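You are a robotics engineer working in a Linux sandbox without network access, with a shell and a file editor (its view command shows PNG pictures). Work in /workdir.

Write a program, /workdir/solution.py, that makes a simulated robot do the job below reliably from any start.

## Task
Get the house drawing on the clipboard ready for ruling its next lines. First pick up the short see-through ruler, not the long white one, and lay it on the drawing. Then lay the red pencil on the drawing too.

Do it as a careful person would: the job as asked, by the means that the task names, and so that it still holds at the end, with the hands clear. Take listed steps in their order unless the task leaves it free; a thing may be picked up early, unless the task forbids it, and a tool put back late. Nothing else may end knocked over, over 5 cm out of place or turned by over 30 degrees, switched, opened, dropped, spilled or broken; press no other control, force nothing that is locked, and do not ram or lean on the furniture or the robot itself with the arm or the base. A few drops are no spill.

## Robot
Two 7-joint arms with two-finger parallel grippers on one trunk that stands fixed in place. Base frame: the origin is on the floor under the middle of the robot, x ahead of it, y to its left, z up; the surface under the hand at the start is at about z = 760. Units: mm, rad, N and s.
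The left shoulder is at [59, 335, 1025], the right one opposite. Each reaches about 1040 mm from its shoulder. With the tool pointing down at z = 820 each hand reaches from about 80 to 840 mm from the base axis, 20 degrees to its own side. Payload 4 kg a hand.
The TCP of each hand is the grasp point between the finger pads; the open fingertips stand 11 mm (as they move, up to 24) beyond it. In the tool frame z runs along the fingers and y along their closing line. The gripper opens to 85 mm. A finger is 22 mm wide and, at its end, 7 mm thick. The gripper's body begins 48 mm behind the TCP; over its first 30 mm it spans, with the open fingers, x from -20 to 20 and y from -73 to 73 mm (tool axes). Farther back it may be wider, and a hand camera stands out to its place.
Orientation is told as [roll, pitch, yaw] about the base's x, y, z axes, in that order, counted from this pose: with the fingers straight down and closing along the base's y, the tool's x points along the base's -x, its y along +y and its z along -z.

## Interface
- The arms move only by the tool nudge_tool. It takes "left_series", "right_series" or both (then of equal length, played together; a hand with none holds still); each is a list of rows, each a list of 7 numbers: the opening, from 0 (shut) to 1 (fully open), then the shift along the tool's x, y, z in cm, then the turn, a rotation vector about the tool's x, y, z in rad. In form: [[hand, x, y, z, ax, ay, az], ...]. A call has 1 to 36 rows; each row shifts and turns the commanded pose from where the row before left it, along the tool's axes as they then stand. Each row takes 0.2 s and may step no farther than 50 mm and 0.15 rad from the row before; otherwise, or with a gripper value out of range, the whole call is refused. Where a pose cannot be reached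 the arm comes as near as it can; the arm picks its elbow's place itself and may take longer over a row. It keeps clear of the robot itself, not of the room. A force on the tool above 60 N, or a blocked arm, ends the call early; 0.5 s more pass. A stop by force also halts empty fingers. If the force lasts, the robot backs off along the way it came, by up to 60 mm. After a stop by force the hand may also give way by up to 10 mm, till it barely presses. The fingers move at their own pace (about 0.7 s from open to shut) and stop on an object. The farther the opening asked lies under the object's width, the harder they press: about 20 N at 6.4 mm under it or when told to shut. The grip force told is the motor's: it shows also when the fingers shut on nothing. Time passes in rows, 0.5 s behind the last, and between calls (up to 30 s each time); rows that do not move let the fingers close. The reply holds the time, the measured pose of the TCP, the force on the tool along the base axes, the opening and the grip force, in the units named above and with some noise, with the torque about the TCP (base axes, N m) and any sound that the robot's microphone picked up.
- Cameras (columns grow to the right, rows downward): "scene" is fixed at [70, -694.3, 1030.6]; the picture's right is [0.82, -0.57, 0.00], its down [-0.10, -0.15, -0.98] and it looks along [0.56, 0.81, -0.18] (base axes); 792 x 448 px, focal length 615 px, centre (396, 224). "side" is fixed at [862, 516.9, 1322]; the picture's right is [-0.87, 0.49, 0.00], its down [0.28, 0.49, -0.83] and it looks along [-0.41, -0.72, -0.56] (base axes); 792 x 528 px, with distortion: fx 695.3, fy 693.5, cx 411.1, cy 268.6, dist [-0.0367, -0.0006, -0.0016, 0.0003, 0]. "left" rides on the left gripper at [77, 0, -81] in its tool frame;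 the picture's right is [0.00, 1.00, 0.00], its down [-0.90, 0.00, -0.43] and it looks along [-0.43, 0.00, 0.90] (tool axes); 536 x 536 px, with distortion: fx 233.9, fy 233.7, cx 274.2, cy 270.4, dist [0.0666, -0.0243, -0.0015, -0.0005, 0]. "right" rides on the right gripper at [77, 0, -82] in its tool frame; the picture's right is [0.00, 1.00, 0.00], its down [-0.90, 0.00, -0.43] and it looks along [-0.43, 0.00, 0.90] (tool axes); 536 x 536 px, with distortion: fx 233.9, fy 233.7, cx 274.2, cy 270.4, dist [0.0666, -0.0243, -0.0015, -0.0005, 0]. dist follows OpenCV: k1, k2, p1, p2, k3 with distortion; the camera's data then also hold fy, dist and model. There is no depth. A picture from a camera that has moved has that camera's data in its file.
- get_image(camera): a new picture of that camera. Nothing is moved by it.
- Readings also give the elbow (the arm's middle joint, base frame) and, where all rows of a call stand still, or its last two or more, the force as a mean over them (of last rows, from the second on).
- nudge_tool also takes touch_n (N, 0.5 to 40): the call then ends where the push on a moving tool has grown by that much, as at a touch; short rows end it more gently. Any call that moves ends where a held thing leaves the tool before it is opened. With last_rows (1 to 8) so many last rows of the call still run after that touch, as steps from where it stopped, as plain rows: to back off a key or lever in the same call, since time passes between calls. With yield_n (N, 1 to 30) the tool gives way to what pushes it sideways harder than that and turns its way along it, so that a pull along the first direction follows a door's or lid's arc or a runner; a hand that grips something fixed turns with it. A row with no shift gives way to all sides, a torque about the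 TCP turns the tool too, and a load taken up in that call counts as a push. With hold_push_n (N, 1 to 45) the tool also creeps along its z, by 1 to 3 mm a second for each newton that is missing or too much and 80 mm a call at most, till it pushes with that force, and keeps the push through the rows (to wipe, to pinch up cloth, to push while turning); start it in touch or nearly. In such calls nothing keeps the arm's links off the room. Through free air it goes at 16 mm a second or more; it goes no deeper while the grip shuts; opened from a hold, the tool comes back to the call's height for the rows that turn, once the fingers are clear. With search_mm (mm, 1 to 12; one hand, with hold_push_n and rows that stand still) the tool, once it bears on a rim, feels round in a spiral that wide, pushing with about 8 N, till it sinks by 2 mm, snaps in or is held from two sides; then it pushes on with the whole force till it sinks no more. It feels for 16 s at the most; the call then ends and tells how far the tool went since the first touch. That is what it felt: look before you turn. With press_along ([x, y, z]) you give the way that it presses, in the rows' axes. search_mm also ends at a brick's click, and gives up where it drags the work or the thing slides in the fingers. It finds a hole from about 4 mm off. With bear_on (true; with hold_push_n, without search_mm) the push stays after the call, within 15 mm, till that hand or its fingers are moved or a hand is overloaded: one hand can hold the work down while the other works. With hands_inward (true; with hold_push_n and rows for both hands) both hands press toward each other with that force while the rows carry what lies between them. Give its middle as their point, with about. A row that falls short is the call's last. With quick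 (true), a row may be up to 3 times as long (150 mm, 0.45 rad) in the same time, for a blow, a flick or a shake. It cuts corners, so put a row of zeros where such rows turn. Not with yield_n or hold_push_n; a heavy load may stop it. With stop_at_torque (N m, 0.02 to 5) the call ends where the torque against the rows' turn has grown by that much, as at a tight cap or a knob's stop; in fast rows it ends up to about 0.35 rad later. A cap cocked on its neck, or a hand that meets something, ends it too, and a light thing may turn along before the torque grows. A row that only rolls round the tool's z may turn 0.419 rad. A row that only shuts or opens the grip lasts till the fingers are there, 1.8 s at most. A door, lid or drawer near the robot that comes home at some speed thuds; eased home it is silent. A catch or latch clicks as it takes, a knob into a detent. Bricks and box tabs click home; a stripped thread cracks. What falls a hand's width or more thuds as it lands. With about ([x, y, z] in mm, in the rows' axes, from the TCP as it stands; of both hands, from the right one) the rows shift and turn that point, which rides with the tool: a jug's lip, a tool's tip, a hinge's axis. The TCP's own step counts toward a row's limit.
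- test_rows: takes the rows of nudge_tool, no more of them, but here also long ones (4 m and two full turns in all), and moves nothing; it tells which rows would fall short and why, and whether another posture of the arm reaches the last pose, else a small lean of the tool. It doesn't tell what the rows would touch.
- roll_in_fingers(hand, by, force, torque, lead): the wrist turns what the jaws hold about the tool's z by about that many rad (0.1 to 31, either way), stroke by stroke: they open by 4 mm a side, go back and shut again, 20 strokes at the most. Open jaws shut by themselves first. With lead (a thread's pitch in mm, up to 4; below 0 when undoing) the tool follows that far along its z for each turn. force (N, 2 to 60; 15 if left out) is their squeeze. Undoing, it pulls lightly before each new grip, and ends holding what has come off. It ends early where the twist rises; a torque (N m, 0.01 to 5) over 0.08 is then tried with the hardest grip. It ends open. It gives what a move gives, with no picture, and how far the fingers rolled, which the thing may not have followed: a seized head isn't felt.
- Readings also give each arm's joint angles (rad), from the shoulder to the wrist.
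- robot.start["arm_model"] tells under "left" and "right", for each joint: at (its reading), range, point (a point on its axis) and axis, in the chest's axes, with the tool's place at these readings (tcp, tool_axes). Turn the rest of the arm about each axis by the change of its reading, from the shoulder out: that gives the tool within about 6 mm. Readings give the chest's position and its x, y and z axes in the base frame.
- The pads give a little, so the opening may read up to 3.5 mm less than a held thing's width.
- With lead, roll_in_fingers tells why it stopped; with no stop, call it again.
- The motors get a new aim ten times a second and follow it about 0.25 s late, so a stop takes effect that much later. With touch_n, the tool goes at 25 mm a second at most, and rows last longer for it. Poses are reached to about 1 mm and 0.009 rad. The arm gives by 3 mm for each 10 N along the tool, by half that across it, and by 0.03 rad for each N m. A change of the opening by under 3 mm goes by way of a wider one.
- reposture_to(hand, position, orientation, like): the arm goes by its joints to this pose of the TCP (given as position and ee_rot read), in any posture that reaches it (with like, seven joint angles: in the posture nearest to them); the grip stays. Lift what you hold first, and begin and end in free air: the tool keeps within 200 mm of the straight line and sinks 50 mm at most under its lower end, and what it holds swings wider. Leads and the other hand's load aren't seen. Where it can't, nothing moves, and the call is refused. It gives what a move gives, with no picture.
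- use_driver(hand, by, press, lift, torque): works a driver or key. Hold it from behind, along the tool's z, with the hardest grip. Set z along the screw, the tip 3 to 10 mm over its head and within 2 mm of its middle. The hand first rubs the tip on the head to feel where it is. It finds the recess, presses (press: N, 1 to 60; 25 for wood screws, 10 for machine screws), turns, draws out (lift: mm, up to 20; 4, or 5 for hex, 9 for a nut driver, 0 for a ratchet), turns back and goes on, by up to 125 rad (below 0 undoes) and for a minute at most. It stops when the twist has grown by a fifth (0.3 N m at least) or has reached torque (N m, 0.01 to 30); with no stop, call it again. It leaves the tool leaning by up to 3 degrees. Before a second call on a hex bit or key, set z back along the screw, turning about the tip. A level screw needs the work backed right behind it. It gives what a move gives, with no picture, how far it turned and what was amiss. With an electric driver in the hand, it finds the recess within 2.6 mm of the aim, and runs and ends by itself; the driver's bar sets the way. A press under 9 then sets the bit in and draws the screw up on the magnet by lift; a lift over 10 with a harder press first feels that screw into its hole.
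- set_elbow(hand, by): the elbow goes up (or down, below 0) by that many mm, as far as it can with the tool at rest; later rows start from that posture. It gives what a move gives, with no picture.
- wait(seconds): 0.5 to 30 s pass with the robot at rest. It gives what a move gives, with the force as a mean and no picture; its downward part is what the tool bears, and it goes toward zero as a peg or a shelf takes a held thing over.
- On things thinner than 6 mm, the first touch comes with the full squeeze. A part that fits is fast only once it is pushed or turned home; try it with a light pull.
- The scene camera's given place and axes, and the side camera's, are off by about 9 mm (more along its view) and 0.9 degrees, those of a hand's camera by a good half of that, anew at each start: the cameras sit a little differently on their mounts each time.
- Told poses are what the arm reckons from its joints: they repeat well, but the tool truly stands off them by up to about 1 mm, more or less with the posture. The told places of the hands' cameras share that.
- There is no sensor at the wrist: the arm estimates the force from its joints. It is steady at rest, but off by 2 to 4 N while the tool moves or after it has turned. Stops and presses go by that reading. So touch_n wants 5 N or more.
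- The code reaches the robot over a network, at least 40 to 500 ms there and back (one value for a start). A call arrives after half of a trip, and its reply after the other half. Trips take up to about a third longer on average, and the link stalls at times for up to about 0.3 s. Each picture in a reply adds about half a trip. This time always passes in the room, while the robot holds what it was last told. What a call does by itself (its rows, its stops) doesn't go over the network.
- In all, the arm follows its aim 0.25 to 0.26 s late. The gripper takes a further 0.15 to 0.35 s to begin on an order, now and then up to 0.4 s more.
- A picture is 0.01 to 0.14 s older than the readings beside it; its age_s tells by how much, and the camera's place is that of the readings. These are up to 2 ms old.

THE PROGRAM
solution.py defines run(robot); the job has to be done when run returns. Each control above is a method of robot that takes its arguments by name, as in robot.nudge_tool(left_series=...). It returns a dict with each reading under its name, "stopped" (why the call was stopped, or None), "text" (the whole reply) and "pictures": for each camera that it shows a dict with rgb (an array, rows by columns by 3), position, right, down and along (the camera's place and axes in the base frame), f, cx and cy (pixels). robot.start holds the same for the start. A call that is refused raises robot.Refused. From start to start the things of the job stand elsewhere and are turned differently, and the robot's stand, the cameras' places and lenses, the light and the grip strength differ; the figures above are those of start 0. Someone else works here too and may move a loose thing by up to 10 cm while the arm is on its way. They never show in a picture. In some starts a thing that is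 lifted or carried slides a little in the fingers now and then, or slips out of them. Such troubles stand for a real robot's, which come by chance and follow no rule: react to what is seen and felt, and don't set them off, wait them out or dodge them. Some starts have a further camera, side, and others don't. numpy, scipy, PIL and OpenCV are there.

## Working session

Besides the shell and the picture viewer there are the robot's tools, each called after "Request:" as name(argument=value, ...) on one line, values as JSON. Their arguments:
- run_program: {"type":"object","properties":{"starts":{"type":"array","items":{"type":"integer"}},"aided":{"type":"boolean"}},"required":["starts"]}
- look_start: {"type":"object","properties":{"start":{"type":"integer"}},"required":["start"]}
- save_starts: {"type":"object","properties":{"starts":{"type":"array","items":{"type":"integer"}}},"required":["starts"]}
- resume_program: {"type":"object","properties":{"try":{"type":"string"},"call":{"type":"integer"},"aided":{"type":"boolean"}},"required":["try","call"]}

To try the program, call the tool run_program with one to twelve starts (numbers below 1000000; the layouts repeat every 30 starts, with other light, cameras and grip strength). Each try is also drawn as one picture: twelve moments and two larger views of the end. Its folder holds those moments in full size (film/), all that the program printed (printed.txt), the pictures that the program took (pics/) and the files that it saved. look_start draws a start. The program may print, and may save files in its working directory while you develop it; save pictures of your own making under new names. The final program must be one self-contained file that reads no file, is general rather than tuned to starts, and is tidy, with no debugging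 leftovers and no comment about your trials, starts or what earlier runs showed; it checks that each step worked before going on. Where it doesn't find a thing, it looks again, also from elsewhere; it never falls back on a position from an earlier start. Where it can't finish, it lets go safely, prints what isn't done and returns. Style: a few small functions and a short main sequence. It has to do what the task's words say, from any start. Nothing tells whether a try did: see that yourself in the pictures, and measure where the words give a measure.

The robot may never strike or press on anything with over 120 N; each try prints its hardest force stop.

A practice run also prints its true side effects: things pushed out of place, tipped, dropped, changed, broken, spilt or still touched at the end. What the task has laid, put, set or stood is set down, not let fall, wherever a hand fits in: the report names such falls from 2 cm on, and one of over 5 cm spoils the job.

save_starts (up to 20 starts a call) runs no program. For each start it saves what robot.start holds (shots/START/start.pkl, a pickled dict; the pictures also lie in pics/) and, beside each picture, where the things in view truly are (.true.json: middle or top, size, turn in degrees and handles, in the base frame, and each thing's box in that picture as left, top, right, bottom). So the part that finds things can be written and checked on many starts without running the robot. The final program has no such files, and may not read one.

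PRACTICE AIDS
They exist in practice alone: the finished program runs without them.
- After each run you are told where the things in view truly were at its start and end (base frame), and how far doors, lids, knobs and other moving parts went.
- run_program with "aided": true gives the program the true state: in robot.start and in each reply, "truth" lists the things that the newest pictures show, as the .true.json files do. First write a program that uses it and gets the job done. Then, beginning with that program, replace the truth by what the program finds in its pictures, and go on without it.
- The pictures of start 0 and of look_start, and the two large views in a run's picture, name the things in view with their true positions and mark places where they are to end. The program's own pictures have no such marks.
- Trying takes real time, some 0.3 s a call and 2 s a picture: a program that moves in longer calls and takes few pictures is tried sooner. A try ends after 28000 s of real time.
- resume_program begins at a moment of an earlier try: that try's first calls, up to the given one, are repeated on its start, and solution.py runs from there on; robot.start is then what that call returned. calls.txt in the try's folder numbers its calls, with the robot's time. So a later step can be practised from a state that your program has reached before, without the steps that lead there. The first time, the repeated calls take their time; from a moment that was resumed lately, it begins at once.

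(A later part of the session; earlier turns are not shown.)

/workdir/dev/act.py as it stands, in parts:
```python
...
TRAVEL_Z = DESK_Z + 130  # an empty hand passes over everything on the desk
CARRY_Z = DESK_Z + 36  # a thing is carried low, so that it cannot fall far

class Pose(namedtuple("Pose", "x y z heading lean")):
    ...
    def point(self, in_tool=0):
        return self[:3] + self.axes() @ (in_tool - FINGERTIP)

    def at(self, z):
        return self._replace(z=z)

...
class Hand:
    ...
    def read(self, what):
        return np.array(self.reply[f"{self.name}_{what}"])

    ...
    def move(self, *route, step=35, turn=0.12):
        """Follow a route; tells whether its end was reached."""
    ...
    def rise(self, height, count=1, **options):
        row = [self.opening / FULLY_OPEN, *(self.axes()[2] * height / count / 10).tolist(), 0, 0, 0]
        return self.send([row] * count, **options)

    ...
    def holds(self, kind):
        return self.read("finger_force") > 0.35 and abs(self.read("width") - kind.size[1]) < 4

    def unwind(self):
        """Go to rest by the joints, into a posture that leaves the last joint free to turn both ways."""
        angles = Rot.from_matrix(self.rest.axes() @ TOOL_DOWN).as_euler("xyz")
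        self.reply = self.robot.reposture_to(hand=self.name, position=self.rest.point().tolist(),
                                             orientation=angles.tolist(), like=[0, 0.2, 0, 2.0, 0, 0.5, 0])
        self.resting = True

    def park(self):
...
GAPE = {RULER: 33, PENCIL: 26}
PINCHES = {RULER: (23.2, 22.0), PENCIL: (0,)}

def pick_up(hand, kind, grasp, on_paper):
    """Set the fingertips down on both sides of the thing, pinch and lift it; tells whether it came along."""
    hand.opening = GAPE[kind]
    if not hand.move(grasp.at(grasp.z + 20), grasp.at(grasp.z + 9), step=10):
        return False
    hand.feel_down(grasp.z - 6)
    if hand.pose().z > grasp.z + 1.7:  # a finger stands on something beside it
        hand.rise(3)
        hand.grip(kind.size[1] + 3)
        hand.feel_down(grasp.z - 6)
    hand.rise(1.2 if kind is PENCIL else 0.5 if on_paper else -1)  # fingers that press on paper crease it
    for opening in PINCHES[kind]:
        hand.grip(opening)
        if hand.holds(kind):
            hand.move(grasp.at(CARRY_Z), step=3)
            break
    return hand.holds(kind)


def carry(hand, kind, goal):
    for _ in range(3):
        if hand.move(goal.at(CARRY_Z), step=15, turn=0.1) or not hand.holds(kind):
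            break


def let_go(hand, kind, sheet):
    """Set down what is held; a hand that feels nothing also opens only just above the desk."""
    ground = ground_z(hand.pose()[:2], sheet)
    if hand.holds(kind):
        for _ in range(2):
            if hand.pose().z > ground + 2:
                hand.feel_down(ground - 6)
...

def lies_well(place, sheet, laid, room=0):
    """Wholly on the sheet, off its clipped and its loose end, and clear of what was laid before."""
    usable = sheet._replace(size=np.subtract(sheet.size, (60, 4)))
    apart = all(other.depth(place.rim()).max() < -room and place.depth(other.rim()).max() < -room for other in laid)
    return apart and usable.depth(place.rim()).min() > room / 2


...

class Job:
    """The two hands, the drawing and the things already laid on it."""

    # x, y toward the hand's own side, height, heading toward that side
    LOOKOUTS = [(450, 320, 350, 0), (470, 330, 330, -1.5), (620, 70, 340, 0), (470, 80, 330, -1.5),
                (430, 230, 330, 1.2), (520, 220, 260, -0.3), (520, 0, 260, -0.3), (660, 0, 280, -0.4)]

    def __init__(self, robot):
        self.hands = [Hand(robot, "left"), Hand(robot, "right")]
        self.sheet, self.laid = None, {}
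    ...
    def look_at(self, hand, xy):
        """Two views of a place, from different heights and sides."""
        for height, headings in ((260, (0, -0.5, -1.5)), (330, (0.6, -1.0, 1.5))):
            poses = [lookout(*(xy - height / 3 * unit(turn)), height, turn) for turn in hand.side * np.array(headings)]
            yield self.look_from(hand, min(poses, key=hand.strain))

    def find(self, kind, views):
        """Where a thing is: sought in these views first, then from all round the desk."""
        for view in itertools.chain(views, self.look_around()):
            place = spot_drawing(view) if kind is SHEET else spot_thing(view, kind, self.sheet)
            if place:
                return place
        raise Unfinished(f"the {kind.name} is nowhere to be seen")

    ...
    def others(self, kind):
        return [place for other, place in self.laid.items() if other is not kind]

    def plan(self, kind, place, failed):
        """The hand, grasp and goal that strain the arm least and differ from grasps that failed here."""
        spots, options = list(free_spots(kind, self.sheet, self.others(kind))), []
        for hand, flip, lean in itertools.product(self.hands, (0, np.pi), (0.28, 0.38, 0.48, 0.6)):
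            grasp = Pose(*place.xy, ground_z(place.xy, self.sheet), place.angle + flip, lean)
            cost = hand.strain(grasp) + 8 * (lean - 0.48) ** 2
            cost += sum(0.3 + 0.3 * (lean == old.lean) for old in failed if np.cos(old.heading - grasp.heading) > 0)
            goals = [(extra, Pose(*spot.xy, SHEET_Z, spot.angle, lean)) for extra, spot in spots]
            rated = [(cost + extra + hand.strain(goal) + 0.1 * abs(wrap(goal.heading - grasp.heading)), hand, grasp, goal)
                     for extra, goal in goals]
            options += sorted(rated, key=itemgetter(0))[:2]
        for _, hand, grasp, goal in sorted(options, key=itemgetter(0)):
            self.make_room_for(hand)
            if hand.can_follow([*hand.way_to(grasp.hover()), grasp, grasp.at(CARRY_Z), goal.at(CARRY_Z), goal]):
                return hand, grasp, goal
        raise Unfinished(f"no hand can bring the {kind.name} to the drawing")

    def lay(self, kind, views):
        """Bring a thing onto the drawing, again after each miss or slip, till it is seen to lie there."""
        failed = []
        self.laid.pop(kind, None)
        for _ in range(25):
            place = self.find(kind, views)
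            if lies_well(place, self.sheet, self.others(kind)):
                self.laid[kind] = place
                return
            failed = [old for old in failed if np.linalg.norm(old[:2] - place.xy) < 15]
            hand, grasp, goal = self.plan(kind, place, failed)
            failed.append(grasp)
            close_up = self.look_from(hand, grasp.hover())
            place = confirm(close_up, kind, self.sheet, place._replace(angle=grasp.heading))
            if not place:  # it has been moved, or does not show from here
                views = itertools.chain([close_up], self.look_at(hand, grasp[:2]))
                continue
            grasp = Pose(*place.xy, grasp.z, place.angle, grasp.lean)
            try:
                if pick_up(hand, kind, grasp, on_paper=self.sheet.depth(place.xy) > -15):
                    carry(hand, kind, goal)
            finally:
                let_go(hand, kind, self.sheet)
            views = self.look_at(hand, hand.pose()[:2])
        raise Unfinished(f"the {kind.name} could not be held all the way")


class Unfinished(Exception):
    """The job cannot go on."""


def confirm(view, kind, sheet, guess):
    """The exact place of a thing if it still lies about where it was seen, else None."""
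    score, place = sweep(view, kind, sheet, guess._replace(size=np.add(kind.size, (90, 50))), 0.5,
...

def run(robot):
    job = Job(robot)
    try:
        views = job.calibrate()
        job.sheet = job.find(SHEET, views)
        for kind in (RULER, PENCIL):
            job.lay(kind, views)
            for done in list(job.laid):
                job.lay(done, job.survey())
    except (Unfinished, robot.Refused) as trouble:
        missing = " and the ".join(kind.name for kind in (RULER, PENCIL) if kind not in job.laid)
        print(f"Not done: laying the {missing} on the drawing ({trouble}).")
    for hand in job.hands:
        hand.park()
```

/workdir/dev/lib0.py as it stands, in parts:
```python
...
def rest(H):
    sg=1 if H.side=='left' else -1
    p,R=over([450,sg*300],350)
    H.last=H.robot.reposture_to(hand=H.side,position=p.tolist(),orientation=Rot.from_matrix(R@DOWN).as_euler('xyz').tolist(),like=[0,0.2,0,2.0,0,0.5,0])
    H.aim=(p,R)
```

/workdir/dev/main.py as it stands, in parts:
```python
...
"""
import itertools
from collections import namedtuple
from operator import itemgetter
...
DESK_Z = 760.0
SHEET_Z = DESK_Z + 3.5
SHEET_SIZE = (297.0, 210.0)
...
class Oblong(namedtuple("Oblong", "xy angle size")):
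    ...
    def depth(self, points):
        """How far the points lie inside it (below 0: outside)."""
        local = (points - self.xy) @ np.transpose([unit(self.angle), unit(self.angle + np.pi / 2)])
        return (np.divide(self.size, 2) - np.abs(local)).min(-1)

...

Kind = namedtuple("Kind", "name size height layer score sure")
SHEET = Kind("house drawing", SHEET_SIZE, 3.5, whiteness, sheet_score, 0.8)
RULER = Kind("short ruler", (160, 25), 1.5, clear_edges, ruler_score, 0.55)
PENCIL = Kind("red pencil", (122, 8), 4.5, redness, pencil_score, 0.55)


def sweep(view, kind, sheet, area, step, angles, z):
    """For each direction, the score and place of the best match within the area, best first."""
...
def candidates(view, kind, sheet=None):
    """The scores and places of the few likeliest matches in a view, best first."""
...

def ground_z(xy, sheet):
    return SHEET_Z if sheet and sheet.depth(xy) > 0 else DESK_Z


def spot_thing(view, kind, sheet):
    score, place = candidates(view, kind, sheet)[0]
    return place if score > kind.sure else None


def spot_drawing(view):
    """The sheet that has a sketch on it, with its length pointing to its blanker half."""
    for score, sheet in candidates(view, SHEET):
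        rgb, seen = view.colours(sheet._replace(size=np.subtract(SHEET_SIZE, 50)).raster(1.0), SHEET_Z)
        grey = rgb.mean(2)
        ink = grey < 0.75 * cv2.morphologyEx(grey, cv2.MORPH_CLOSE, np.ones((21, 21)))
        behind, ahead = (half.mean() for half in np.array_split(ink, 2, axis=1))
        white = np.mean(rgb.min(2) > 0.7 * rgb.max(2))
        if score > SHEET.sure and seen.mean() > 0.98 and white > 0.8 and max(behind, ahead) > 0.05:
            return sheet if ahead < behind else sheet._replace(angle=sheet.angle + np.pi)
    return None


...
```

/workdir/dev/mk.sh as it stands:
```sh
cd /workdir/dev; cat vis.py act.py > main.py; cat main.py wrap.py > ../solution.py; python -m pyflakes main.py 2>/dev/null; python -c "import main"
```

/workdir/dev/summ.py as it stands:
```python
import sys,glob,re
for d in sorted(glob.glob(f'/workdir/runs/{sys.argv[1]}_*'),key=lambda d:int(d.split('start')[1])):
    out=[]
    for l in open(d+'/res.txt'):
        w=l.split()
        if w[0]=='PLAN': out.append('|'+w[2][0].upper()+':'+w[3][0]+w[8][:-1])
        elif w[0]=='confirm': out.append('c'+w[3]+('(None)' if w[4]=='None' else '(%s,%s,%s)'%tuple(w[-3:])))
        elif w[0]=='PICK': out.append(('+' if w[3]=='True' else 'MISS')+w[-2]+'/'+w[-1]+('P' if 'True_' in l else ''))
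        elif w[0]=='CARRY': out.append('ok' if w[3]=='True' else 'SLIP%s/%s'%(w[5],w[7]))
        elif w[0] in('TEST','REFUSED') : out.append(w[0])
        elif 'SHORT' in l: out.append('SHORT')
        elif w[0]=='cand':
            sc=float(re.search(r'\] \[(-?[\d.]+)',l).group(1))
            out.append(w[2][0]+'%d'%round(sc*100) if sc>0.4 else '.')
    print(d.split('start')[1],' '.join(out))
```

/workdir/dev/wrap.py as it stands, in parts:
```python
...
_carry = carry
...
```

```bash
cd /workdir/dev; cp vis.py vis_v1.py; cp act.py act_v1.py
python - <<'E'
import re
v=open('vis.py').read(); a=open('act.py').read()
def rep(s,old,new):
    assert s.count(old)==1,(s.count(old),old)
    return s.replace(old,new)
v=rep(v,'import itertools\n','import contextlib\nimport itertools\n')
v=rep(v,'''Kind = namedtuple("Kind", "name size height layer score sure")
SHEET = Kind("house drawing", SHEET_SIZE, 3.5, whiteness, sheet_score, 0.8)
RULER = Kind("short ruler", (160, 25), 1.5, clear_edges, ruler_score, 0.55)
PENCIL = Kind("red pencil", (122, 8), 4.5, redness, pencil_score, 0.55)
''','''Kind = namedtuple("Kind", "name size height layer score")
SHEET = Kind("house drawing", SHEET_SIZE, 3.5, whiteness, sheet_score)
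RULER = Kind("short ruler", (160, 25), 1.5, clear_edges, ruler_score)
PENCIL = Kind("red pencil", (122, 8), 4.5, redness, pencil_score)
SURE, FAINT = 0.55, 0.36  # scores that count anywhere, and only where the thing is expected


def ground_z(xy, sheet):
    return SHEET_Z if sheet and sheet.depth(xy) > 0 else DESK_Z
''')
v=rep(v,'''def ground_z(xy, sheet):
    return SHEET_Z if sheet and sheet.depth(xy) > 0 else DESK_Z


def spot_thing(view, kind, sheet):
    score, place = candidates(view, kind, sheet)[0]
    return place if score > kind.sure else None
''','''def spot_thing(view, kind, sheet, expected):
    """The thing's place in a view, or None; expected lists places where it may well be."""
    for score, place in candidates(view, kind, sheet):
        if score > (FAINT if any(np.linalg.norm(place.xy - xy) < 45 for xy in expected) else SURE):
            return place
    return None


def confirm(view, kind, sheet, guess):
    """The exact place of a thing if it still lies about where it was seen, else None."""
    score, place = sweep(view, kind, sheet, guess._replace(size=np.add(kind.size, (90, 50))), 0.5,
                         guess.angle + np.radians(np.linspace(-5, 5, 41)), ground_z(guess.xy, sheet) + kind.height)[0]
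    return place if score > FAINT and np.linalg.norm(place.xy - guess.xy) < 15 else None
''')
v=rep(v,'score > SHEET.sure and','score > 0.8 and')

a=rep(a,'CARRY_Z = DESK_Z + 36 ','CARRY_Z = DESK_Z + 42 ')
a=rep(a,'''        self.reply = self.robot.reposture_to(hand=self.name, position=self.rest.point().tolist(),
                                             orientation=angles.tolist(), like=[0, 0.2, 0, 2.0, 0, 0.5, 0])
        self.resting = True
''','''        with contextlib.suppress(self.robot.Refused):
            self.reply = self.robot.reposture_to(hand=self.name, position=self.rest.point().tolist(),
                                                 orientation=angles.tolist(), like=[0, 0.2, 0, 2.0, 0, 0.5, 0])
            self.resting = True
''')
a=rep(a,'(23.2, 22.0)','(23.0, 22.1)')
a=rep(a,'0.5 if on_paper else -1)','0.4 if on_paper else -0.1)')
a=rep(a,'''        if hand.holds(kind):
            hand.move(grasp.at(CARRY_Z), step=3)
            break
    return hand.holds(kind)


def carry(hand, kind, goal):
    for _ in range(3):
        if hand.move(goal.at(CARRY_Z), step=15, turn=0.1) or not hand.holds(kind):
            break
''','''        if hand.holds(kind):
            hand.rise(12)
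            break
    return hand.holds(kind)


def way_with_load(grasp, goal):
    """Up, across, and sinking onto the sheet from the front: clear of its clip and its curled corners."""
    lead = min(200, np.hypot(goal.x - grasp.x, goal.y - grasp.y))
    return [grasp.at(CARRY_Z), goal._replace(x=goal.x - lead, z=CARRY_Z), goal.at(goal.z + 12)]


def carry(hand, kind, route):
    for pose in route:
        for _ in range(3):
            if not hand.holds(kind) or hand.move(pose, step=12, turn=0.1):
                break
''')
a=rep(a,'''def lies_well(place, sheet, laid, room=0):
    """Wholly on the sheet, off its clipped and its loose end, and clear of what was laid before."""''','''def lies_well(place, sheet, laid, room):
    """Wholly on the sheet, off its clipped and its loose end, and with this much room to what else lies there."""''')
a=rep(a,'''class Job:
''','''class Unfinished(Exception):
    """The job cannot go on."""


class Job:
''')
a=rep(a,'''    def find(self, kind, views):''','''    def find(self, kind, views, expected=()):''')
a=rep(a,'spot_thing(view, kind, self.sheet)','spot_thing(view, kind, self.sheet, expected)')
a=rep(a,'grasp, grasp.at(CARRY_Z), goal.at(CARRY_Z), goal]','grasp, *way_with_load(grasp, goal), goal]')
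a=rep(a,'''        failed = []
        self.laid.pop(kind, None)
        for _ in range(25):
            place = self.find(kind, views)
            if lies_well(place, self.sheet, self.others(kind)):
''','''        failed, before = [], self.laid.pop(kind, None)
        expected = [before.xy] if before else []
        for _ in range(25):
            place = self.find(kind, views, expected)
            if lies_well(place, self.sheet, self.others(kind), room=-4 if before else 6):
''')
a=rep(a,'''                views = itertools.chain([close_up], self.look_at(hand, grasp[:2]))
''','''                views, expected = itertools.chain([close_up], self.look_at(hand, grasp[:2])), []
''')
a=rep(a,'carry(hand, kind, goal)\n','carry(hand, kind, way_with_load(grasp, goal))\n')
a=rep(a,'''            views = self.look_at(hand, hand.pose()[:2])
''','''            views, expected = self.look_at(hand, hand.pose()[:2]), [hand.pose()[:2]]
''')
i=a.index('class Unfinished',a.index('could not be held all the way')); j=a.index('def run(robot)')
a=a[:i]+a[j:]
a=rep(a,'''        missing = " and the ".join(kind.name for kind in (RULER, PENCIL) if kind not in job.laid)
        print(f"Not done: laying the {missing} on the drawing ({trouble}).")
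''','''        left = [f"laying the {kind.name} on the drawing" for kind in (RULER, PENCIL) if kind not in job.laid]
        print(f"Not done: {', '.join(left + ['the last check'])} ({trouble}).")
''')
open('vis.py','w').write(v); open('act.py','w').write(a)
w=open('wrap.py').read()
w=rep(w,'''def carry(hand, kind, goal):
    p=hand.pose(); _carry(hand, kind, goal); q=hand.pose()''','''def carry(hand, kind, route):
    goal=route[-1]; p=hand.pose(); _carry(hand, kind, route); q=hand.pose()''')
open('wrap.py','w').write(w)
E
sh mk.sh; wc main.py; awk 'length>120' main.py
```

```text
  593  3366 27379 main.py
            if np.linalg.norm(self.read("position") - goal.point()) > 8 or np.abs(self.axes() - goal.axes()).max() > 0.05:
        return "every row is in reach" in self.robot.test_rows(**{f"{self.name}_series": self.rows(route, 150, 0.6)})["text"]
            rated = [(cost + extra + hand.strain(goal) + 0.1 * abs(wrap(goal.heading - grasp.heading)), hand, grasp, goal)
```

Request:
run_program(starts=[9,12,13,15,18,20,21,22], aided=true)

```text
start 9: the program ran to its end; ended at 133 s after 60 calls; force stops 0; side effects: none; picture: runs/017_start9/film.png
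truly, at the start (base frame, mm): short ruler middle [554.0, 352.0, 761.0], turned -8.0 degrees; house drawing middle [760.0, 50.0, 764.0], its own corners [[655.0, 198.0, 763.0], [655.0, -97.0, 776.0], [865.0, -99.0, 765.0], [865.0, 198.0, 763.0]], 100% lying open; two B pencil middle [428.0, -10.0, 764.0], turned -176.0 degrees; wire clip middle [765.0, 188.0, 766.0], turned to 0.4 degrees (shut -1.0, open 75.0); pencil pot middle [807.0, 357.0, 810.0], turned -90.0 degrees
truly, at the end (base frame, mm): short ruler middle [760.0, 72.0, 764.0], turned -2.0 degrees; house drawing middle [760.0, 50.0, 764.0], its own corners [[655.0, 198.0, 763.0], [656.0, -97.0, 775.0], [865.0, -98.0, 765.0], [865.0, 199.0, 763.0]], 100% lying open; two B pencil middle [757.0, 20.0, 767.0], turned 179.0 degrees; eraser middle [670.0, -390.0, 766.0], turned -20.0 degrees; hard pencil middle [700.0, -450.0, 764.0], turned -8.0 degrees; soft pencil middle [695.0, -485.0, 764.0], turned 3.0 degrees; wire clip middle [765.0, 188.0, 766.0], turned to 0.4 degrees (shut -1.0, open 75.0); pencil pot middle [807.0, 357.0, 810.0], turned -90.0 degrees
truly, parts that move: wire clip turns from -1 (shut) to 75 (open) degrees: 0.4 at the start, 0.4 to 0.4 on the way, 0.4 at the end; lamp switch turns from -10 (shut) to 10 (open) degrees: 10 at the start, 10 to 10 on the way, 10 at the end; lamp head turns from -25 (shut) to 20 (open) degrees: 0 at the start, 0 to 0 on the way, 0 at the end

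start 12: the program ran to its end; ended at 204 s after 90 calls; force stops 0; side effects: none; picture: runs/017_start12/film.png
truly, at the start (base frame, mm): short ruler middle [410.0, 145.0, 761.0], turned 38.0 degrees; house drawing middle [760.0, 50.0, 764.0], its own corners [[655.0, 198.0, 763.0], [655.0, -97.0, 776.0], [865.0, -98.0, 765.0], [865.0, 198.0, 763.0]], 100% lying open; two B pencil middle [467.0, -245.0, 764.0], turned 122.0 degrees; eraser middle [670.0, -390.0, 766.0], turned -20.0 degrees; hard pencil middle [700.0, -450.0, 764.0], turned -8.0 degrees; soft pencil middle [695.0, -485.0, 764.0], turned 3.0 degrees; eraser drawer middle [547.0, -357.0, 659.0], slid to 0.0 (shut 0.0, open 320.0); scrap paper sheet middle [785.0, -206.0, 760.0], its own corners [[637.0, -99.0, 760.0], [635.0, -309.0, 760.0], [932.0, -312.0, 760.0], [934.0, -102.0, 760.0]], 100% lying open; wire clip middle [765.0, 188.0, 766.0], turned to 0.4 degrees (shut -1.0, open 75.0); colour pencil middle [890.0, -385.0, 764.0], turned 1.0 degrees; clipboard middle [764.0, 73.0, 764.0], turned -90.0 degrees; colour pencil middle [900.0, -350.0, 764.0], turned -2.0 degrees; shavings drawer middle [766.0, -615.0, 781.0], slid to 0.0 (shut 0.0, open 50.0); instrument drawer middle [547.0, 50.0, 659.0], slid to 0.0 (shut 0.0, open 320.0); pencil pot middle [807.0, 357.0, 810.0], turned -90.0 degrees; sharpener crank middle [770.0, -684.0, 819.0], turned to 0.0 degrees (shut 0.0, open 360.0)
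truly, at the end (base frame, mm): short ruler middle [760.0, 80.0, 764.0], turned -8.0 degrees; house drawing middle [761.0, 50.0, 764.0], its own corners [[655.0, 199.0, 763.0], [656.0, -97.0, 775.0], [866.0, -98.0, 765.0], [865.0, 199.0, 763.0]], 100% lying open; two B pencil middle [757.0, 23.0, 767.0], turned 180.0 degrees; eraser middle [670.0, -390.0, 766.0], turned -20.0 degrees; eraser drawer middle [547.0, -357.0, 659.0], slid to 0.0 (shut 0.0, open 320.0); hard pencil middle [700.0, -450.0, 764.0], turned -8.0 degrees; pencil drawer middle [547.0, 457.0, 659.0], slid to 0.0 (shut 0.0, open 320.0); soft pencil middle [695.0, -485.0, 764.0], turned 3.0 degrees; wire clip middle [765.0, 188.0, 766.0], turned to 0.4 degrees (shut -1.0, open 75.0); pencil pot middle [807.0, 357.0, 810.0], turned -90.0 degrees
truly, parts that move: eraser drawer slides from 0 (shut) to 320 (open) mm: 0 at the start, 0 to 0 on the way, 0 at the end; wire clip turns from -1 (shut) to 75 (open) degrees: 0.4 at the start, 0.4 to 0.4 on the way, 0.4 at the end; shavings drawer slides from 0 (shut) to 50 (open) mm: 0 at the start, 0 to 0 on the way, 0 at the end; instrument drawer slides from 0 (shut) to 320 (open) mm: 0 at the start, 0 to 0 on the way, 0 at the end; sharpener crank turns from 0 (shut) to 360 (open) degrees: 0 at the start, 0 to 0 on the way, 0 at the end; pencil drawer slides from 0 (shut) to 320 (open) mm: 0 at the start, 0 to 0 on the way, 0 at the end; ink pad lid turns from 0 (shut) to 172 (open) degrees: 172 at the start, 172 to 172 on the way, 172 at the end

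start 13: the program ran to its end; ended at 131 s after 61 calls; force stops 0; side effects: none; picture: runs/017_start13/film.png
truly, at the start (base frame, mm): short ruler middle [570.0, 313.0, 761.0], turned -153.0 degrees; house drawing middle [760.0, 50.0, 764.0], its own corners [[655.0, 198.0, 763.0], [655.0, -97.0, 776.0], [865.0, -99.0, 765.0], [865.0, 198.0, 763.0]], 100% lying open; two B pencil middle [542.0, -3.0, 764.0], turned 40.0 degrees; scrap paper sheet middle [785.0, -206.0, 760.0], its own corners [[637.0, -99.0, 760.0], [635.0, -309.0, 760.0], [932.0, -312.0, 760.0], [934.0, -102.0, 760.0]], 100% lying open; clipboard middle [764.0, 73.0, 764.0], turned -90.0 degrees; eraser middle [670.0, -390.0, 766.0], turned -20.0 degrees; pencil pot middle [807.0, 357.0, 810.0], turned -90.0 degrees; wire clip middle [765.0, 188.0, 766.0], turned to 0.4 degrees (shut -1.0, open 75.0); lamp switch middle [668.0, 657.0, 793.0], turned to 10.0 degrees (shut -10.0, open 10.0)
truly, at the end (base frame, mm): short ruler middle [759.0, 73.0, 764.0], turned 178.0 degrees; house drawing middle [760.0, 50.0, 764.0], its own corners [[655.0, 199.0, 763.0], [656.0, -97.0, 775.0], [865.0, -98.0, 765.0], [865.0, 199.0, 763.0]], 100% lying open; two B pencil middle [767.0, 24.0, 767.0], turned 1.0 degrees; eraser middle [670.0, -390.0, 766.0], turned -20.0 degrees; hard pencil middle [700.0, -450.0, 764.0], turned -8.0 degrees; soft pencil middle [695.0, -485.0, 764.0], turned 3.0 degrees; wire clip middle [765.0, 188.0, 766.0], turned to 0.4 degrees (shut -1.0, open 75.0); pencil pot middle [807.0, 357.0, 810.0], turned -90.0 degrees
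truly, parts that move: wire clip turns from -1 (shut) to 75 (open) degrees: 0.4 at the start, 0.4 to 0.4 on the way, 0.4 at the end; lamp switch turns from -10 (shut) to 10 (open) degrees: 10 at the start, 10 to 10 on the way, 10 at the end

start 15: the program ran to its end; ended at 143 s after 61 calls; force stops 0; side effects: none; picture: runs/017_start15/film.png
truly, at the start (base frame, mm): short ruler middle [403.0, 84.0, 761.0], turned -75.0 degrees; house drawing middle [760.0, -50.0, 764.0], its own corners [[655.0, 98.0, 763.0], [655.0, -197.0, 776.0], [865.0, -198.0, 765.0], [865.0, 98.0, 763.0]], 100% lying open; two B pencil middle [546.0, -382.0, 764.0], turned -170.0 degrees; eraser middle [670.0, -490.0, 766.0], turned -20.0 degrees; wire clip middle [765.0, 88.0, 766.0], turned to 0.4 degrees (shut -1.0, open 75.0); clipboard middle [764.0, -27.0, 764.0], turned -90.0 degrees; pencil pot middle [807.0, 257.0, 810.0], turned -90.0 degrees; hard pencil middle [700.0, -550.0, 764.0], turned -8.0 degrees; instrument drawer middle [547.0, -50.0, 659.0], slid to 0.0 (shut 0.0, open 320.0); eraser drawer middle [547.0, -457.0, 659.0], slid to 0.0 (shut 0.0, open 320.0); scrap paper sheet middle [785.0, -306.0, 760.0], its own corners [[637.0, -199.0, 760.0], [635.0, -409.0, 760.0], [932.0, -412.0, 760.0], [934.0, -202.0, 760.0]], 100% lying open; soft pencil middle [695.0, -585.0, 764.0], turned 3.0 degrees; pencil drawer middle [547.0, 357.0, 659.0], slid to 0.0 (shut 0.0, open 320.0)
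truly, at the end (base frame, mm): short ruler middle [753.0, -43.0, 764.0], turned 163.0 degrees; house drawing middle [760.0, -49.0, 764.0], its own corners [[655.0, 99.0, 763.0], [656.0, -197.0, 775.0], [866.0, -198.0, 765.0], [865.0, 99.0, 763.0]], 100% lying open; two B pencil middle [759.0, -80.0, 767.0], turned -179.0 degrees; pencil drawer middle [547.0, 357.0, 659.0], slid to 0.0 (shut 0.0, open 320.0); lamp head middle [700.0, 564.0, 1061.0], turned to 0.0 degrees (shut -25.0, open 20.0); eraser middle [670.0, -490.0, 766.0], turned -20.0 degrees; eraser drawer middle [547.0, -457.0, 659.0], slid to 0.0 (shut 0.0, open 320.0); lamp switch middle [668.0, 557.0, 793.0], turned to 10.0 degrees (shut -10.0, open 10.0); hard pencil middle [700.0, -550.0, 764.0], turned -8.0 degrees; drawing lamp middle [700.0, 585.0, 922.0], turned -90.0 degrees; scrap paper sheet middle [785.0, -306.0, 760.0], its own corners [[637.0, -199.0, 760.0], [635.0, -409.0, 760.0], [932.0, -412.0, 760.0], [934.0, -202.0, 760.0]], 100% lying open; pencil pot middle [807.0, 257.0, 810.0], turned -90.0 degrees
truly, parts that move: wire clip turns from -1 (shut) to 75 (open) degrees: 0.4 at the start, 0.4 to 0.4 on the way, 0.4 at the end; instrument drawer slides from 0 (shut) to 320 (open) mm: 0 at the start, 0 to 0 on the way, 0 at the end; eraser drawer slides from 0 (shut) to 320 (open) mm: 0 at the start, 0 to 0 on the way, 0 at the end; pencil drawer slides from 0 (shut) to 320 (open) mm: 0 at the start, 0 to 0 on the way, 0 at the end; lamp head turns from -25 (shut) to 20 (open) degrees: 0 at the start, 0 to 0 on the way, 0 at the end; lamp switch turns from -10 (shut) to 10 (open) degrees: 10 at the start, 10 to 10 on the way, 10 at the end; ink pad lid turns from 0 (shut) to 172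 (open) degrees: 172 at the start, 172 to 172 on the way, 172 at the end

start 18: the program ran to its end; ended at 159 s after 78 calls; force stops 0; side effects: none; picture: runs/017_start18/film.png
truly, at the start (base frame, mm): short ruler middle [430.0, 111.0, 761.0], turned -174.0 degrees; house drawing middle [710.0, 0.0, 764.0], its own corners [[605.0, 148.0, 763.0], [605.0, -147.0, 776.0], [815.0, -149.0, 765.0], [815.0, 148.0, 763.0]], 100% lying open; two B pencil middle [348.0, 10.0, 764.0], turned 0.0 degrees; scrap paper sheet middle [735.0, -256.0, 760.0], its own corners [[587.0, -149.0, 760.0], [585.0, -359.0, 760.0], [882.0, -362.0, 760.0], [884.0, -152.0, 760.0]], 100% lying open; pencil pot middle [757.0, 307.0, 810.0], turned -90.0 degrees; wire clip middle [715.0, 138.0, 766.0], turned to 0.4 degrees (shut -1.0, open 75.0); eraser middle [620.0, -440.0, 766.0], turned -20.0 degrees; clipboard middle [714.0, 23.0, 764.0], turned -90.0 degrees; instrument drawer middle [497.0, 0.0, 659.0], slid to 0.0 (shut 0.0, open 320.0); eraser drawer middle [497.0, -407.0, 659.0], slid to 0.0 (shut 0.0, open 320.0); hard pencil middle [650.0, -500.0, 764.0], turned -8.0 degrees; lamp switch middle [618.0, 607.0, 793.0], turned to 10.0 degrees (shut -10.0, open 10.0)
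truly, at the end (base frame, mm): short ruler middle [714.0, 20.0, 764.0], turned 179.0 degrees; house drawing middle [710.0, 0.0, 764.0], its own corners [[605.0, 149.0, 763.0], [606.0, -147.0, 775.0], [815.0, -148.0, 765.0], [815.0, 149.0, 763.0]], 100% lying open; two B pencil middle [715.0, -31.0, 767.0], turned 0.0 degrees; eraser middle [620.0, -440.0, 766.0], turned -20.0 degrees; eraser drawer middle [497.0, -407.0, 659.0], slid to 0.0 (shut 0.0, open 320.0); hard pencil middle [650.0, -500.0, 764.0], turned -8.0 degrees; soft pencil middle [645.0, -535.0, 764.0], turned 3.0 degrees; pencil pot middle [757.0, 307.0, 810.0], turned -90.0 degrees; scrap paper sheet middle [735.0, -256.0, 760.0], its own corners [[587.0, -149.0, 760.0], [585.0, -359.0, 760.0], [882.0, -362.0, 760.0], [884.0, -152.0, 760.0]], 100% lying open; lamp switch middle [618.0, 607.0, 793.0], turned to 10.0 degrees (shut -10.0, open 10.0); wire clip middle [715.0, 138.0, 766.0], turned to 0.4 degrees (shut -1.0, open 75.0); drawing lamp middle [650.0, 635.0, 922.0], turned -90.0 degrees
truly, parts that move: wire clip turns from -1 (shut) to 75 (open) degrees: 0.4 at the start, 0.4 to 0.4 on the way, 0.4 at the end; instrument drawer slides from 0 (shut) to 320 (open) mm: 0 at the start, 0 to 0 on the way, 0 at the end; eraser drawer slides from 0 (shut) to 320 (open) mm: 0 at the start, 0 to 0 on the way, 0 at the end; lamp switch turns from -10 (shut) to 10 (open) degrees: 10 at the start, 10 to 10 on the way, 10 at the end; ink pad lid turns from 0 (shut) to 172 (open) degrees: 172 at the start, 172 to 172 on the way, 172 at the end

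start 20: the program ran to its end; ended at 189 s after 101 calls; force stops 0; side effects: none; picture: runs/017_start20/film.png
truly, at the start (base frame, mm): short ruler middle [531.0, 165.0, 761.0], turned 5.0 degrees; house drawing middle [760.0, -50.0, 764.0], its own corners [[655.0, 98.0, 763.0], [655.0, -197.0, 776.0], [865.0, -198.0, 765.0], [865.0, 98.0, 763.0]], 100% lying open; two B pencil middle [509.0, -12.0, 764.0], turned 110.0 degrees; lamp head middle [700.0, 564.0, 1061.0], turned to 0.0 degrees (shut -25.0, open 20.0); pencil pot middle [807.0, 257.0, 810.0], turned -90.0 degrees; wire clip middle [765.0, 88.0, 766.0], turned to 0.4 degrees (shut -1.0, open 75.0); lamp switch middle [668.0, 557.0, 793.0], turned to 10.0 degrees (shut -10.0, open 10.0)
truly, at the end (base frame, mm): short ruler middle [759.0, -30.0, 764.0], turned 1.0 degrees; house drawing middle [761.0, -50.0, 764.0], its own corners [[655.0, 99.0, 763.0], [656.0, -197.0, 775.0], [866.0, -198.0, 765.0], [865.0, 99.0, 763.0]], 100% lying open; two B pencil middle [760.0, -79.0, 767.0], turned -1.0 degrees; lamp head middle [700.0, 564.0, 1061.0], turned to 0.0 degrees (shut -25.0, open 20.0); eraser middle [670.0, -490.0, 766.0], turned -20.0 degrees; lamp switch middle [668.0, 557.0, 793.0], turned to 10.0 degrees (shut -10.0, open 10.0); hard pencil middle [700.0, -550.0, 764.0], turned -8.0 degrees; drawing lamp middle [700.0, 585.0, 922.0], turned -90.0 degrees; scrap paper sheet middle [785.0, -306.0, 760.0], its own corners [[637.0, -199.0, 760.0], [635.0, -409.0, 760.0], [932.0, -412.0, 760.0], [934.0, -202.0, 760.0]], 100% lying open; pencil pot middle [807.0, 257.0, 810.0], turned -90.0 degrees
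truly, parts that move: lamp head turns from -25 (shut) to 20 (open) degrees: 0 at the start, 0 to 0 on the way, 0 at the end; wire clip turns from -1 (shut) to 75 (open) degrees: 0.4 at the start, 0.4 to 0.4 on the way, 0.4 at the end; lamp switch turns from -10 (shut) to 10 (open) degrees: 10 at the start, 10 to 10 on the way, 10 at the end

start 21: the program ran to its end; ended at 179 s after 81 calls; force stops 0; side effects: none; picture: runs/017_start21/film.png
truly, at the start (base frame, mm): short ruler middle [411.0, 242.0, 761.0], turned 157.0 degrees; house drawing middle [760.0, 50.0, 764.0], its own corners [[655.0, 198.0, 763.0], [655.0, -97.0, 776.0], [865.0, -99.0, 765.0], [865.0, 198.0, 763.0]], 100% lying open; two B pencil middle [432.0, 3.0, 764.0], turned 157.0 degrees; lamp head middle [700.0, 664.0, 1061.0], turned to 0.0 degrees (shut -25.0, open 20.0); pencil pot middle [807.0, 357.0, 810.0], turned -90.0 degrees; lamp switch middle [668.0, 657.0, 793.0], turned to 10.0 degrees (shut -10.0, open 10.0); scrap paper sheet middle [785.0, -206.0, 760.0], its own corners [[637.0, -99.0, 760.0], [635.0, -309.0, 760.0], [932.0, -312.0, 760.0], [934.0, -102.0, 760.0]], 100% lying open; eraser middle [670.0, -390.0, 766.0], turned -20.0 degrees; wire clip middle [765.0, 188.0, 766.0], turned to 0.4 degrees (shut -1.0, open 75.0); drawing lamp middle [700.0, 685.0, 922.0], turned -90.0 degrees; clipboard middle [764.0, 73.0, 764.0], turned -90.0 degrees; hard pencil middle [700.0, -450.0, 764.0], turned -8.0 degrees
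truly, at the end (base frame, mm): short ruler middle [760.0, 72.0, 764.0], turned 165.0 degrees; house drawing middle [760.0, 50.0, 764.0], its own corners [[655.0, 198.0, 763.0], [656.0, -97.0, 775.0], [865.0, -98.0, 765.0], [865.0, 198.0, 763.0]], 100% lying open; two B pencil middle [757.0, 21.0, 767.0], turned 165.0 degrees; eraser middle [670.0, -390.0, 766.0], turned -20.0 degrees; hard pencil middle [700.0, -450.0, 764.0], turned -8.0 degrees; soft pencil middle [695.0, -485.0, 764.0], turned 3.0 degrees; wire clip middle [765.0, 188.0, 766.0], turned to 0.4 degrees (shut -1.0, open 75.0); pencil pot middle [807.0, 357.0, 810.0], turned -90.0 degrees
truly, parts that move: lamp head turns from -25 (shut) to 20 (open) degrees: 0 at the start, 0 to 0 on the way, 0 at the end; lamp switch turns from -10 (shut) to 10 (open) degrees: 10 at the start, 10 to 10 on the way, 10 at the end; wire clip turns from -1 (shut) to 75 (open) degrees: 0.4 at the start, 0.4 to 0.4 on the way, 0.4 at the end

start 22: the program ran to its end; ended at 164 s after 79 calls; force stops 0; side effects: none; picture: runs/017_start22/film.png
truly, at the start (base frame, mm): short ruler middle [397.0, 318.0, 761.0], turned 136.0 degrees; house drawing middle [760.0, 0.0, 764.0], its own corners [[655.0, 148.0, 763.0], [655.0, -147.0, 776.0], [865.0, -149.0, 765.0], [865.0, 148.0, 763.0]], 100% lying open; two B pencil middle [519.0, -178.0, 764.0], turned 33.0 degrees; pencil pot middle [807.0, 307.0, 810.0], turned -90.0 degrees; wire clip middle [765.0, 138.0, 766.0], turned to 0.4 degrees (shut -1.0, open 75.0); scrap paper sheet middle [785.0, -256.0, 760.0], its own corners [[637.0, -149.0, 760.0], [635.0, -359.0, 760.0], [932.0, -362.0, 760.0], [934.0, -152.0, 760.0]],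 100% lying open; clipboard middle [764.0, 23.0, 764.0], turned -90.0 degrees; eraser middle [670.0, -440.0, 766.0], turned -20.0 degrees; lamp switch middle [668.0, 607.0, 793.0], turned to 10.0 degrees (shut -10.0, open 10.0); drawing lamp middle [700.0, 635.0, 922.0], turned -90.0 degrees; hard pencil middle [700.0, -500.0, 764.0], turned -8.0 degrees; broad set square middle [973.0, 369.0, 761.0], turned -82.0 degrees
truly, at the end (base frame, mm): short ruler middle [762.0, 23.0, 764.0], turned 164.0 degrees; house drawing middle [760.0, 0.0, 764.0], its own corners [[655.0, 149.0, 763.0], [655.0, -147.0, 776.0], [865.0, -148.0, 765.0], [865.0, 149.0, 763.0]], 100% lying open; two B pencil middle [764.0, -39.0, 767.0], turned 1.0 degrees; eraser middle [670.0, -440.0, 766.0], turned -20.0 degrees; hard pencil middle [700.0, -500.0, 764.0], turned -8.0 degrees; soft pencil middle [695.0, -535.0, 764.0], turned 3.0 degrees; lamp switch middle [668.0, 607.0, 793.0], turned to 10.0 degrees (shut -10.0, open 10.0); pencil pot middle [807.0, 307.0, 810.0], turned -90.0 degrees; scrap paper sheet middle [785.0, -256.0, 760.0], its own corners [[637.0, -149.0, 760.0], [635.0, -359.0, 760.0], [932.0, -362.0, 760.0], [934.0, -152.0, 760.0]], 100% lying open
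truly, parts that move: wire clip turns from -1 (shut) to 75 (open) degrees: 0.4 at the start, 0.4 to 0.4 on the way, 0.4 at the end; lamp switch turns from -10 (shut) to 10 (open) degrees: 10 at the start, 10 to 10 on the way, 10 at the end
```

```bash
cd /workdir/dev; python summ.py 017; grep -v cand ../runs/017_start15/res.txt | cut -c1-170 | sed -n 12,45p
```

```text
9 d95 . r96 |R:l0.48 c0.99(-0.2,-1.0,-0.0) +24.1/1.8 ok r73 d93 r97 p78 |P:l0.48 c0.95(-2.7,-0.5,0.7) +8.2/38.9 ok p91 d93 r98 d94 p89
12 d93 . r42 r94 |R:l0.48 c0.26(None) r96 |R:l0.48 c0.97(None) r97 |R:l0.48 c0.97(0.1,1.3,0.7) +24.0/2.1 ok r99 d92 r97 . . . . p88 |P:r0.6 c0.96(-3.1,-1.2,1.3) +8.0/32.6 SLIP158/394 p94 |P:l0.48 c0.94(1.0,-1.1,0.7) +8.0/32.6 ok p95 d92 r97 d93 p95
13 d96 . r89 |R:l0.48 c0.96(-0.4,0.8,-0.2) +24.0/2.8 ok r89 d96 r78 p45 p88 |P:r0.6 c0.93(-3.5,1.0,0.0) +8.0/27.8 ok p89 d92 r97 d93 p93
15 d89 r41 . r98 |R:r0.48 c0.98(1.4,-0.4,0.2) +24.0/2.0 ok r99 d96 r91 . . . . p84 |P:r0.48 c0.88(-2.0,-0.6,-0.0) +8.0/23.8 ok p81 d94 r78 d94 p81
18 d93 r54 r51 r96 |R:l0.48 c0.99(0.5,0.9,-0.5) MISS22.9/0.0 r98 |R:l0.48 c0.99(0.6,0.3,-0.2) +23.9/2.3 ok r98 d94 r94 . . p92 |P:r0.48 c0.96(-4.3,1.2,-1.0) +8.0/42.7 ok p91 d91 r95 d92 p93
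20 d90 . r97 |R:l0.48 c1.0(-0.5,-1.0,0.3) MISS23.1/0.0 r99 |R:l0.6 c1.0(-0.6,-0.9,0.3) +23.9/1.6 ok r98 d92 r89 p47 p78 |P:r0.48 c0.97(None) p97 |P:r0.48 c0.96(-4.0,-1.4,1.2) +8.1/23.9 SLIP67/256 p95 |P:r0.48 c0.94(-1.8,-0.5,-0.5) +8.1/23.4 ok p93 d92 r97 d96 p95
21 d95 . r79 |R:l0.28 c0.97(-0.1,0.3,-0.3) +24.0/2.6 ok r96 d93 r98 p64 |P:l0.48 c0.95(None) p95 |P:l0.48 c0.95(-4.0,-0.7,1.0) MISS8.0/0.1 p91 |P:l0.6 c0.92(-3.6,-0.7,0.7) +8.0/33.1 ok p92 d96 r94 d96 p91
22 d96 . r91 |R:l0.28 c1.0(-0.2,-0.4,-0.0) MISS22.8/0.1 r98 |R:l0.38 c0.99(0.3,-0.7,-0.0) +23.9/1.9 ok r87 d97 r87 . . . . p83 |P:r0.48 c0.95(-2.8,0.1,-1.0) +8.0/38.6 ok p85 d95 r73 d96 p91
     12 l 9 t 41.0 [414.2, 320.6, 976.4] Fz -6.2 w 85.1 0.0 q7 0.009  
PLAN short ruler right [403.08, 84.15, 760.0, 1.84, 0.48] [758.98, -28.16, 763.5, 6.31, 0.48]
     14 r 16 t 45.2 [408.7, 64.9, 888.6] Fz 0.0 w 85.1 0.0 q7 1.379  
     15 r 3 t 46.5 [408.3, 64.4, 805.6] Fz 2.6 w 85.1 0.1 q7 1.449  
     16 pic ([403.0, 84.0, 761.0], -75.0, 0) ([546.0, -382.0, 764.0], -170.0, 0)
  confirm short ruler 0.98 (403,83) 105 err 1.4 -0.4 0.2
     17 r 4 t 49.0 [403.1, 82.8, 779.9] Fz 0.7 w 32.8 0.1 q7 1.429  
     18 r 2 t 50.1 [402.6, 82.4, 768.9] Fz 0.2 w 32.8 0.0 q7 1.445  
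     19 r 22 t 54.2 [403.1, 82.4, 760.5] Fz 1.3 w 32.8 0.0 q7 1.449 stopped in row 17 (right hand): the forc 
     20 r 1 t 55.1 [403.1, 82.4, 760.5] Fz 1.1 w 32.8 0.0 q7 1.449  
     21 r 1 t 56.4 [403.2, 82.4, 761.0] Fz 1.7 w 24.0 2.3 q7 1.449  
     22 r 1 t 57.3 [402.7, 82.1, 772.4] Fz -0.4 w 24.0 2.0 q7 1.436  
PICK short ruler True {'on_paper': np.False_} 24.0 2.0
     23 r 3 t 58.5 [403.5, 82.7, 802.5] Fz 0.4 w 24.0 2.1 q7 1.401  
     24 r 19 t 63.1 [559.2, -27.1, 802.0] Fz -1.0 w 24.0 2.0 q7 0.012  
     25 r 17 t 67.2 [758.2, -27.6, 774.3] Fz -1.4 w 24.0 2.0 q7 -0.061  
CARRY short ruler True went 372 of 373 24.0 2.0
     26 r 25 t 71.9 [758.8, -27.7, 764.6] Fz 1.8 w 24.0 1.7 q7 -0.061 stopped in row 20 (right hand): the forc 
     27 r 1 t 72.8 [758.2, -27.9, 765.8] Fz 0.5 w 24.0 2.1 q7 -0.059  
     28 r 1 t 74.1 [758.3, -28.3, 765.8] Fz 0.7 w 33.6 0.0 q7 -0.059  
     29 r 6 t 76.0 [758.7, -28.6, 815.8] Fz 0.9 w 33.6 0.1 q7 -0.084  
     30 r 1 t 77.5 [758.8, -28.3, 815.4] Fz 1.5 w 85.1 0.0 q7 -0.086  
     31 r 3 t 78.7 [758.0, -28.9, 889.4] Fz -0.5 w 85.1 0.0 q7 -0.129  
     32 r 4 t 80.5 [652.2, -85.9, 888.4] Fz 0.8 w 85.1 0.1 q7 0.581  
     33 pic ([760.0, -28.0, 764.0], -179.0, 0) ([546.0, -382.0, 764.0], -170.0, 0)
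     34 r 5 t 83.5 [614.3, -53.4, 928.6] Fz 0.1 w 85.1 0.1 q7 -0.208  
     35 pic ([760.0, -28.0, 764.0], -179.0, 0) ([546.0, -382.0, 764.0], -170.0, 0)
PLAN red pencil right [548.91, -381.34, 760.0, 0.17, 0.48] [759.18, -79.38, 763.5, 6.28, 0.48]
     37 r 10 t 93.8 [528.6, -384.7, 888.8] Fz 0.2 w 85.1 0.1 q7 1.171  
     38 r 3 t 95.7 [529.6, -384.8, 804.1] Fz 1.4 w 85.1 0.1 q7 1.817  
     39 pic ([760.0, -28.0, 764.0], -179.0, 0) ([546.0, -382.0, 764.0], -170.0, 0)
  confirm red pencil 0.88 (548,-381) 10 err -2.0 -0.6 -0.0
     40 r 4 t 97.5 [548.9, -381.2, 780.8] Fz 1.4 w 26.4 0.1 q7 1.672  
     41 r 2 t 98.6 [547.0, -381.4, 769.1] Fz 1.8 w 26.4 0.0 q7 1.607  
```

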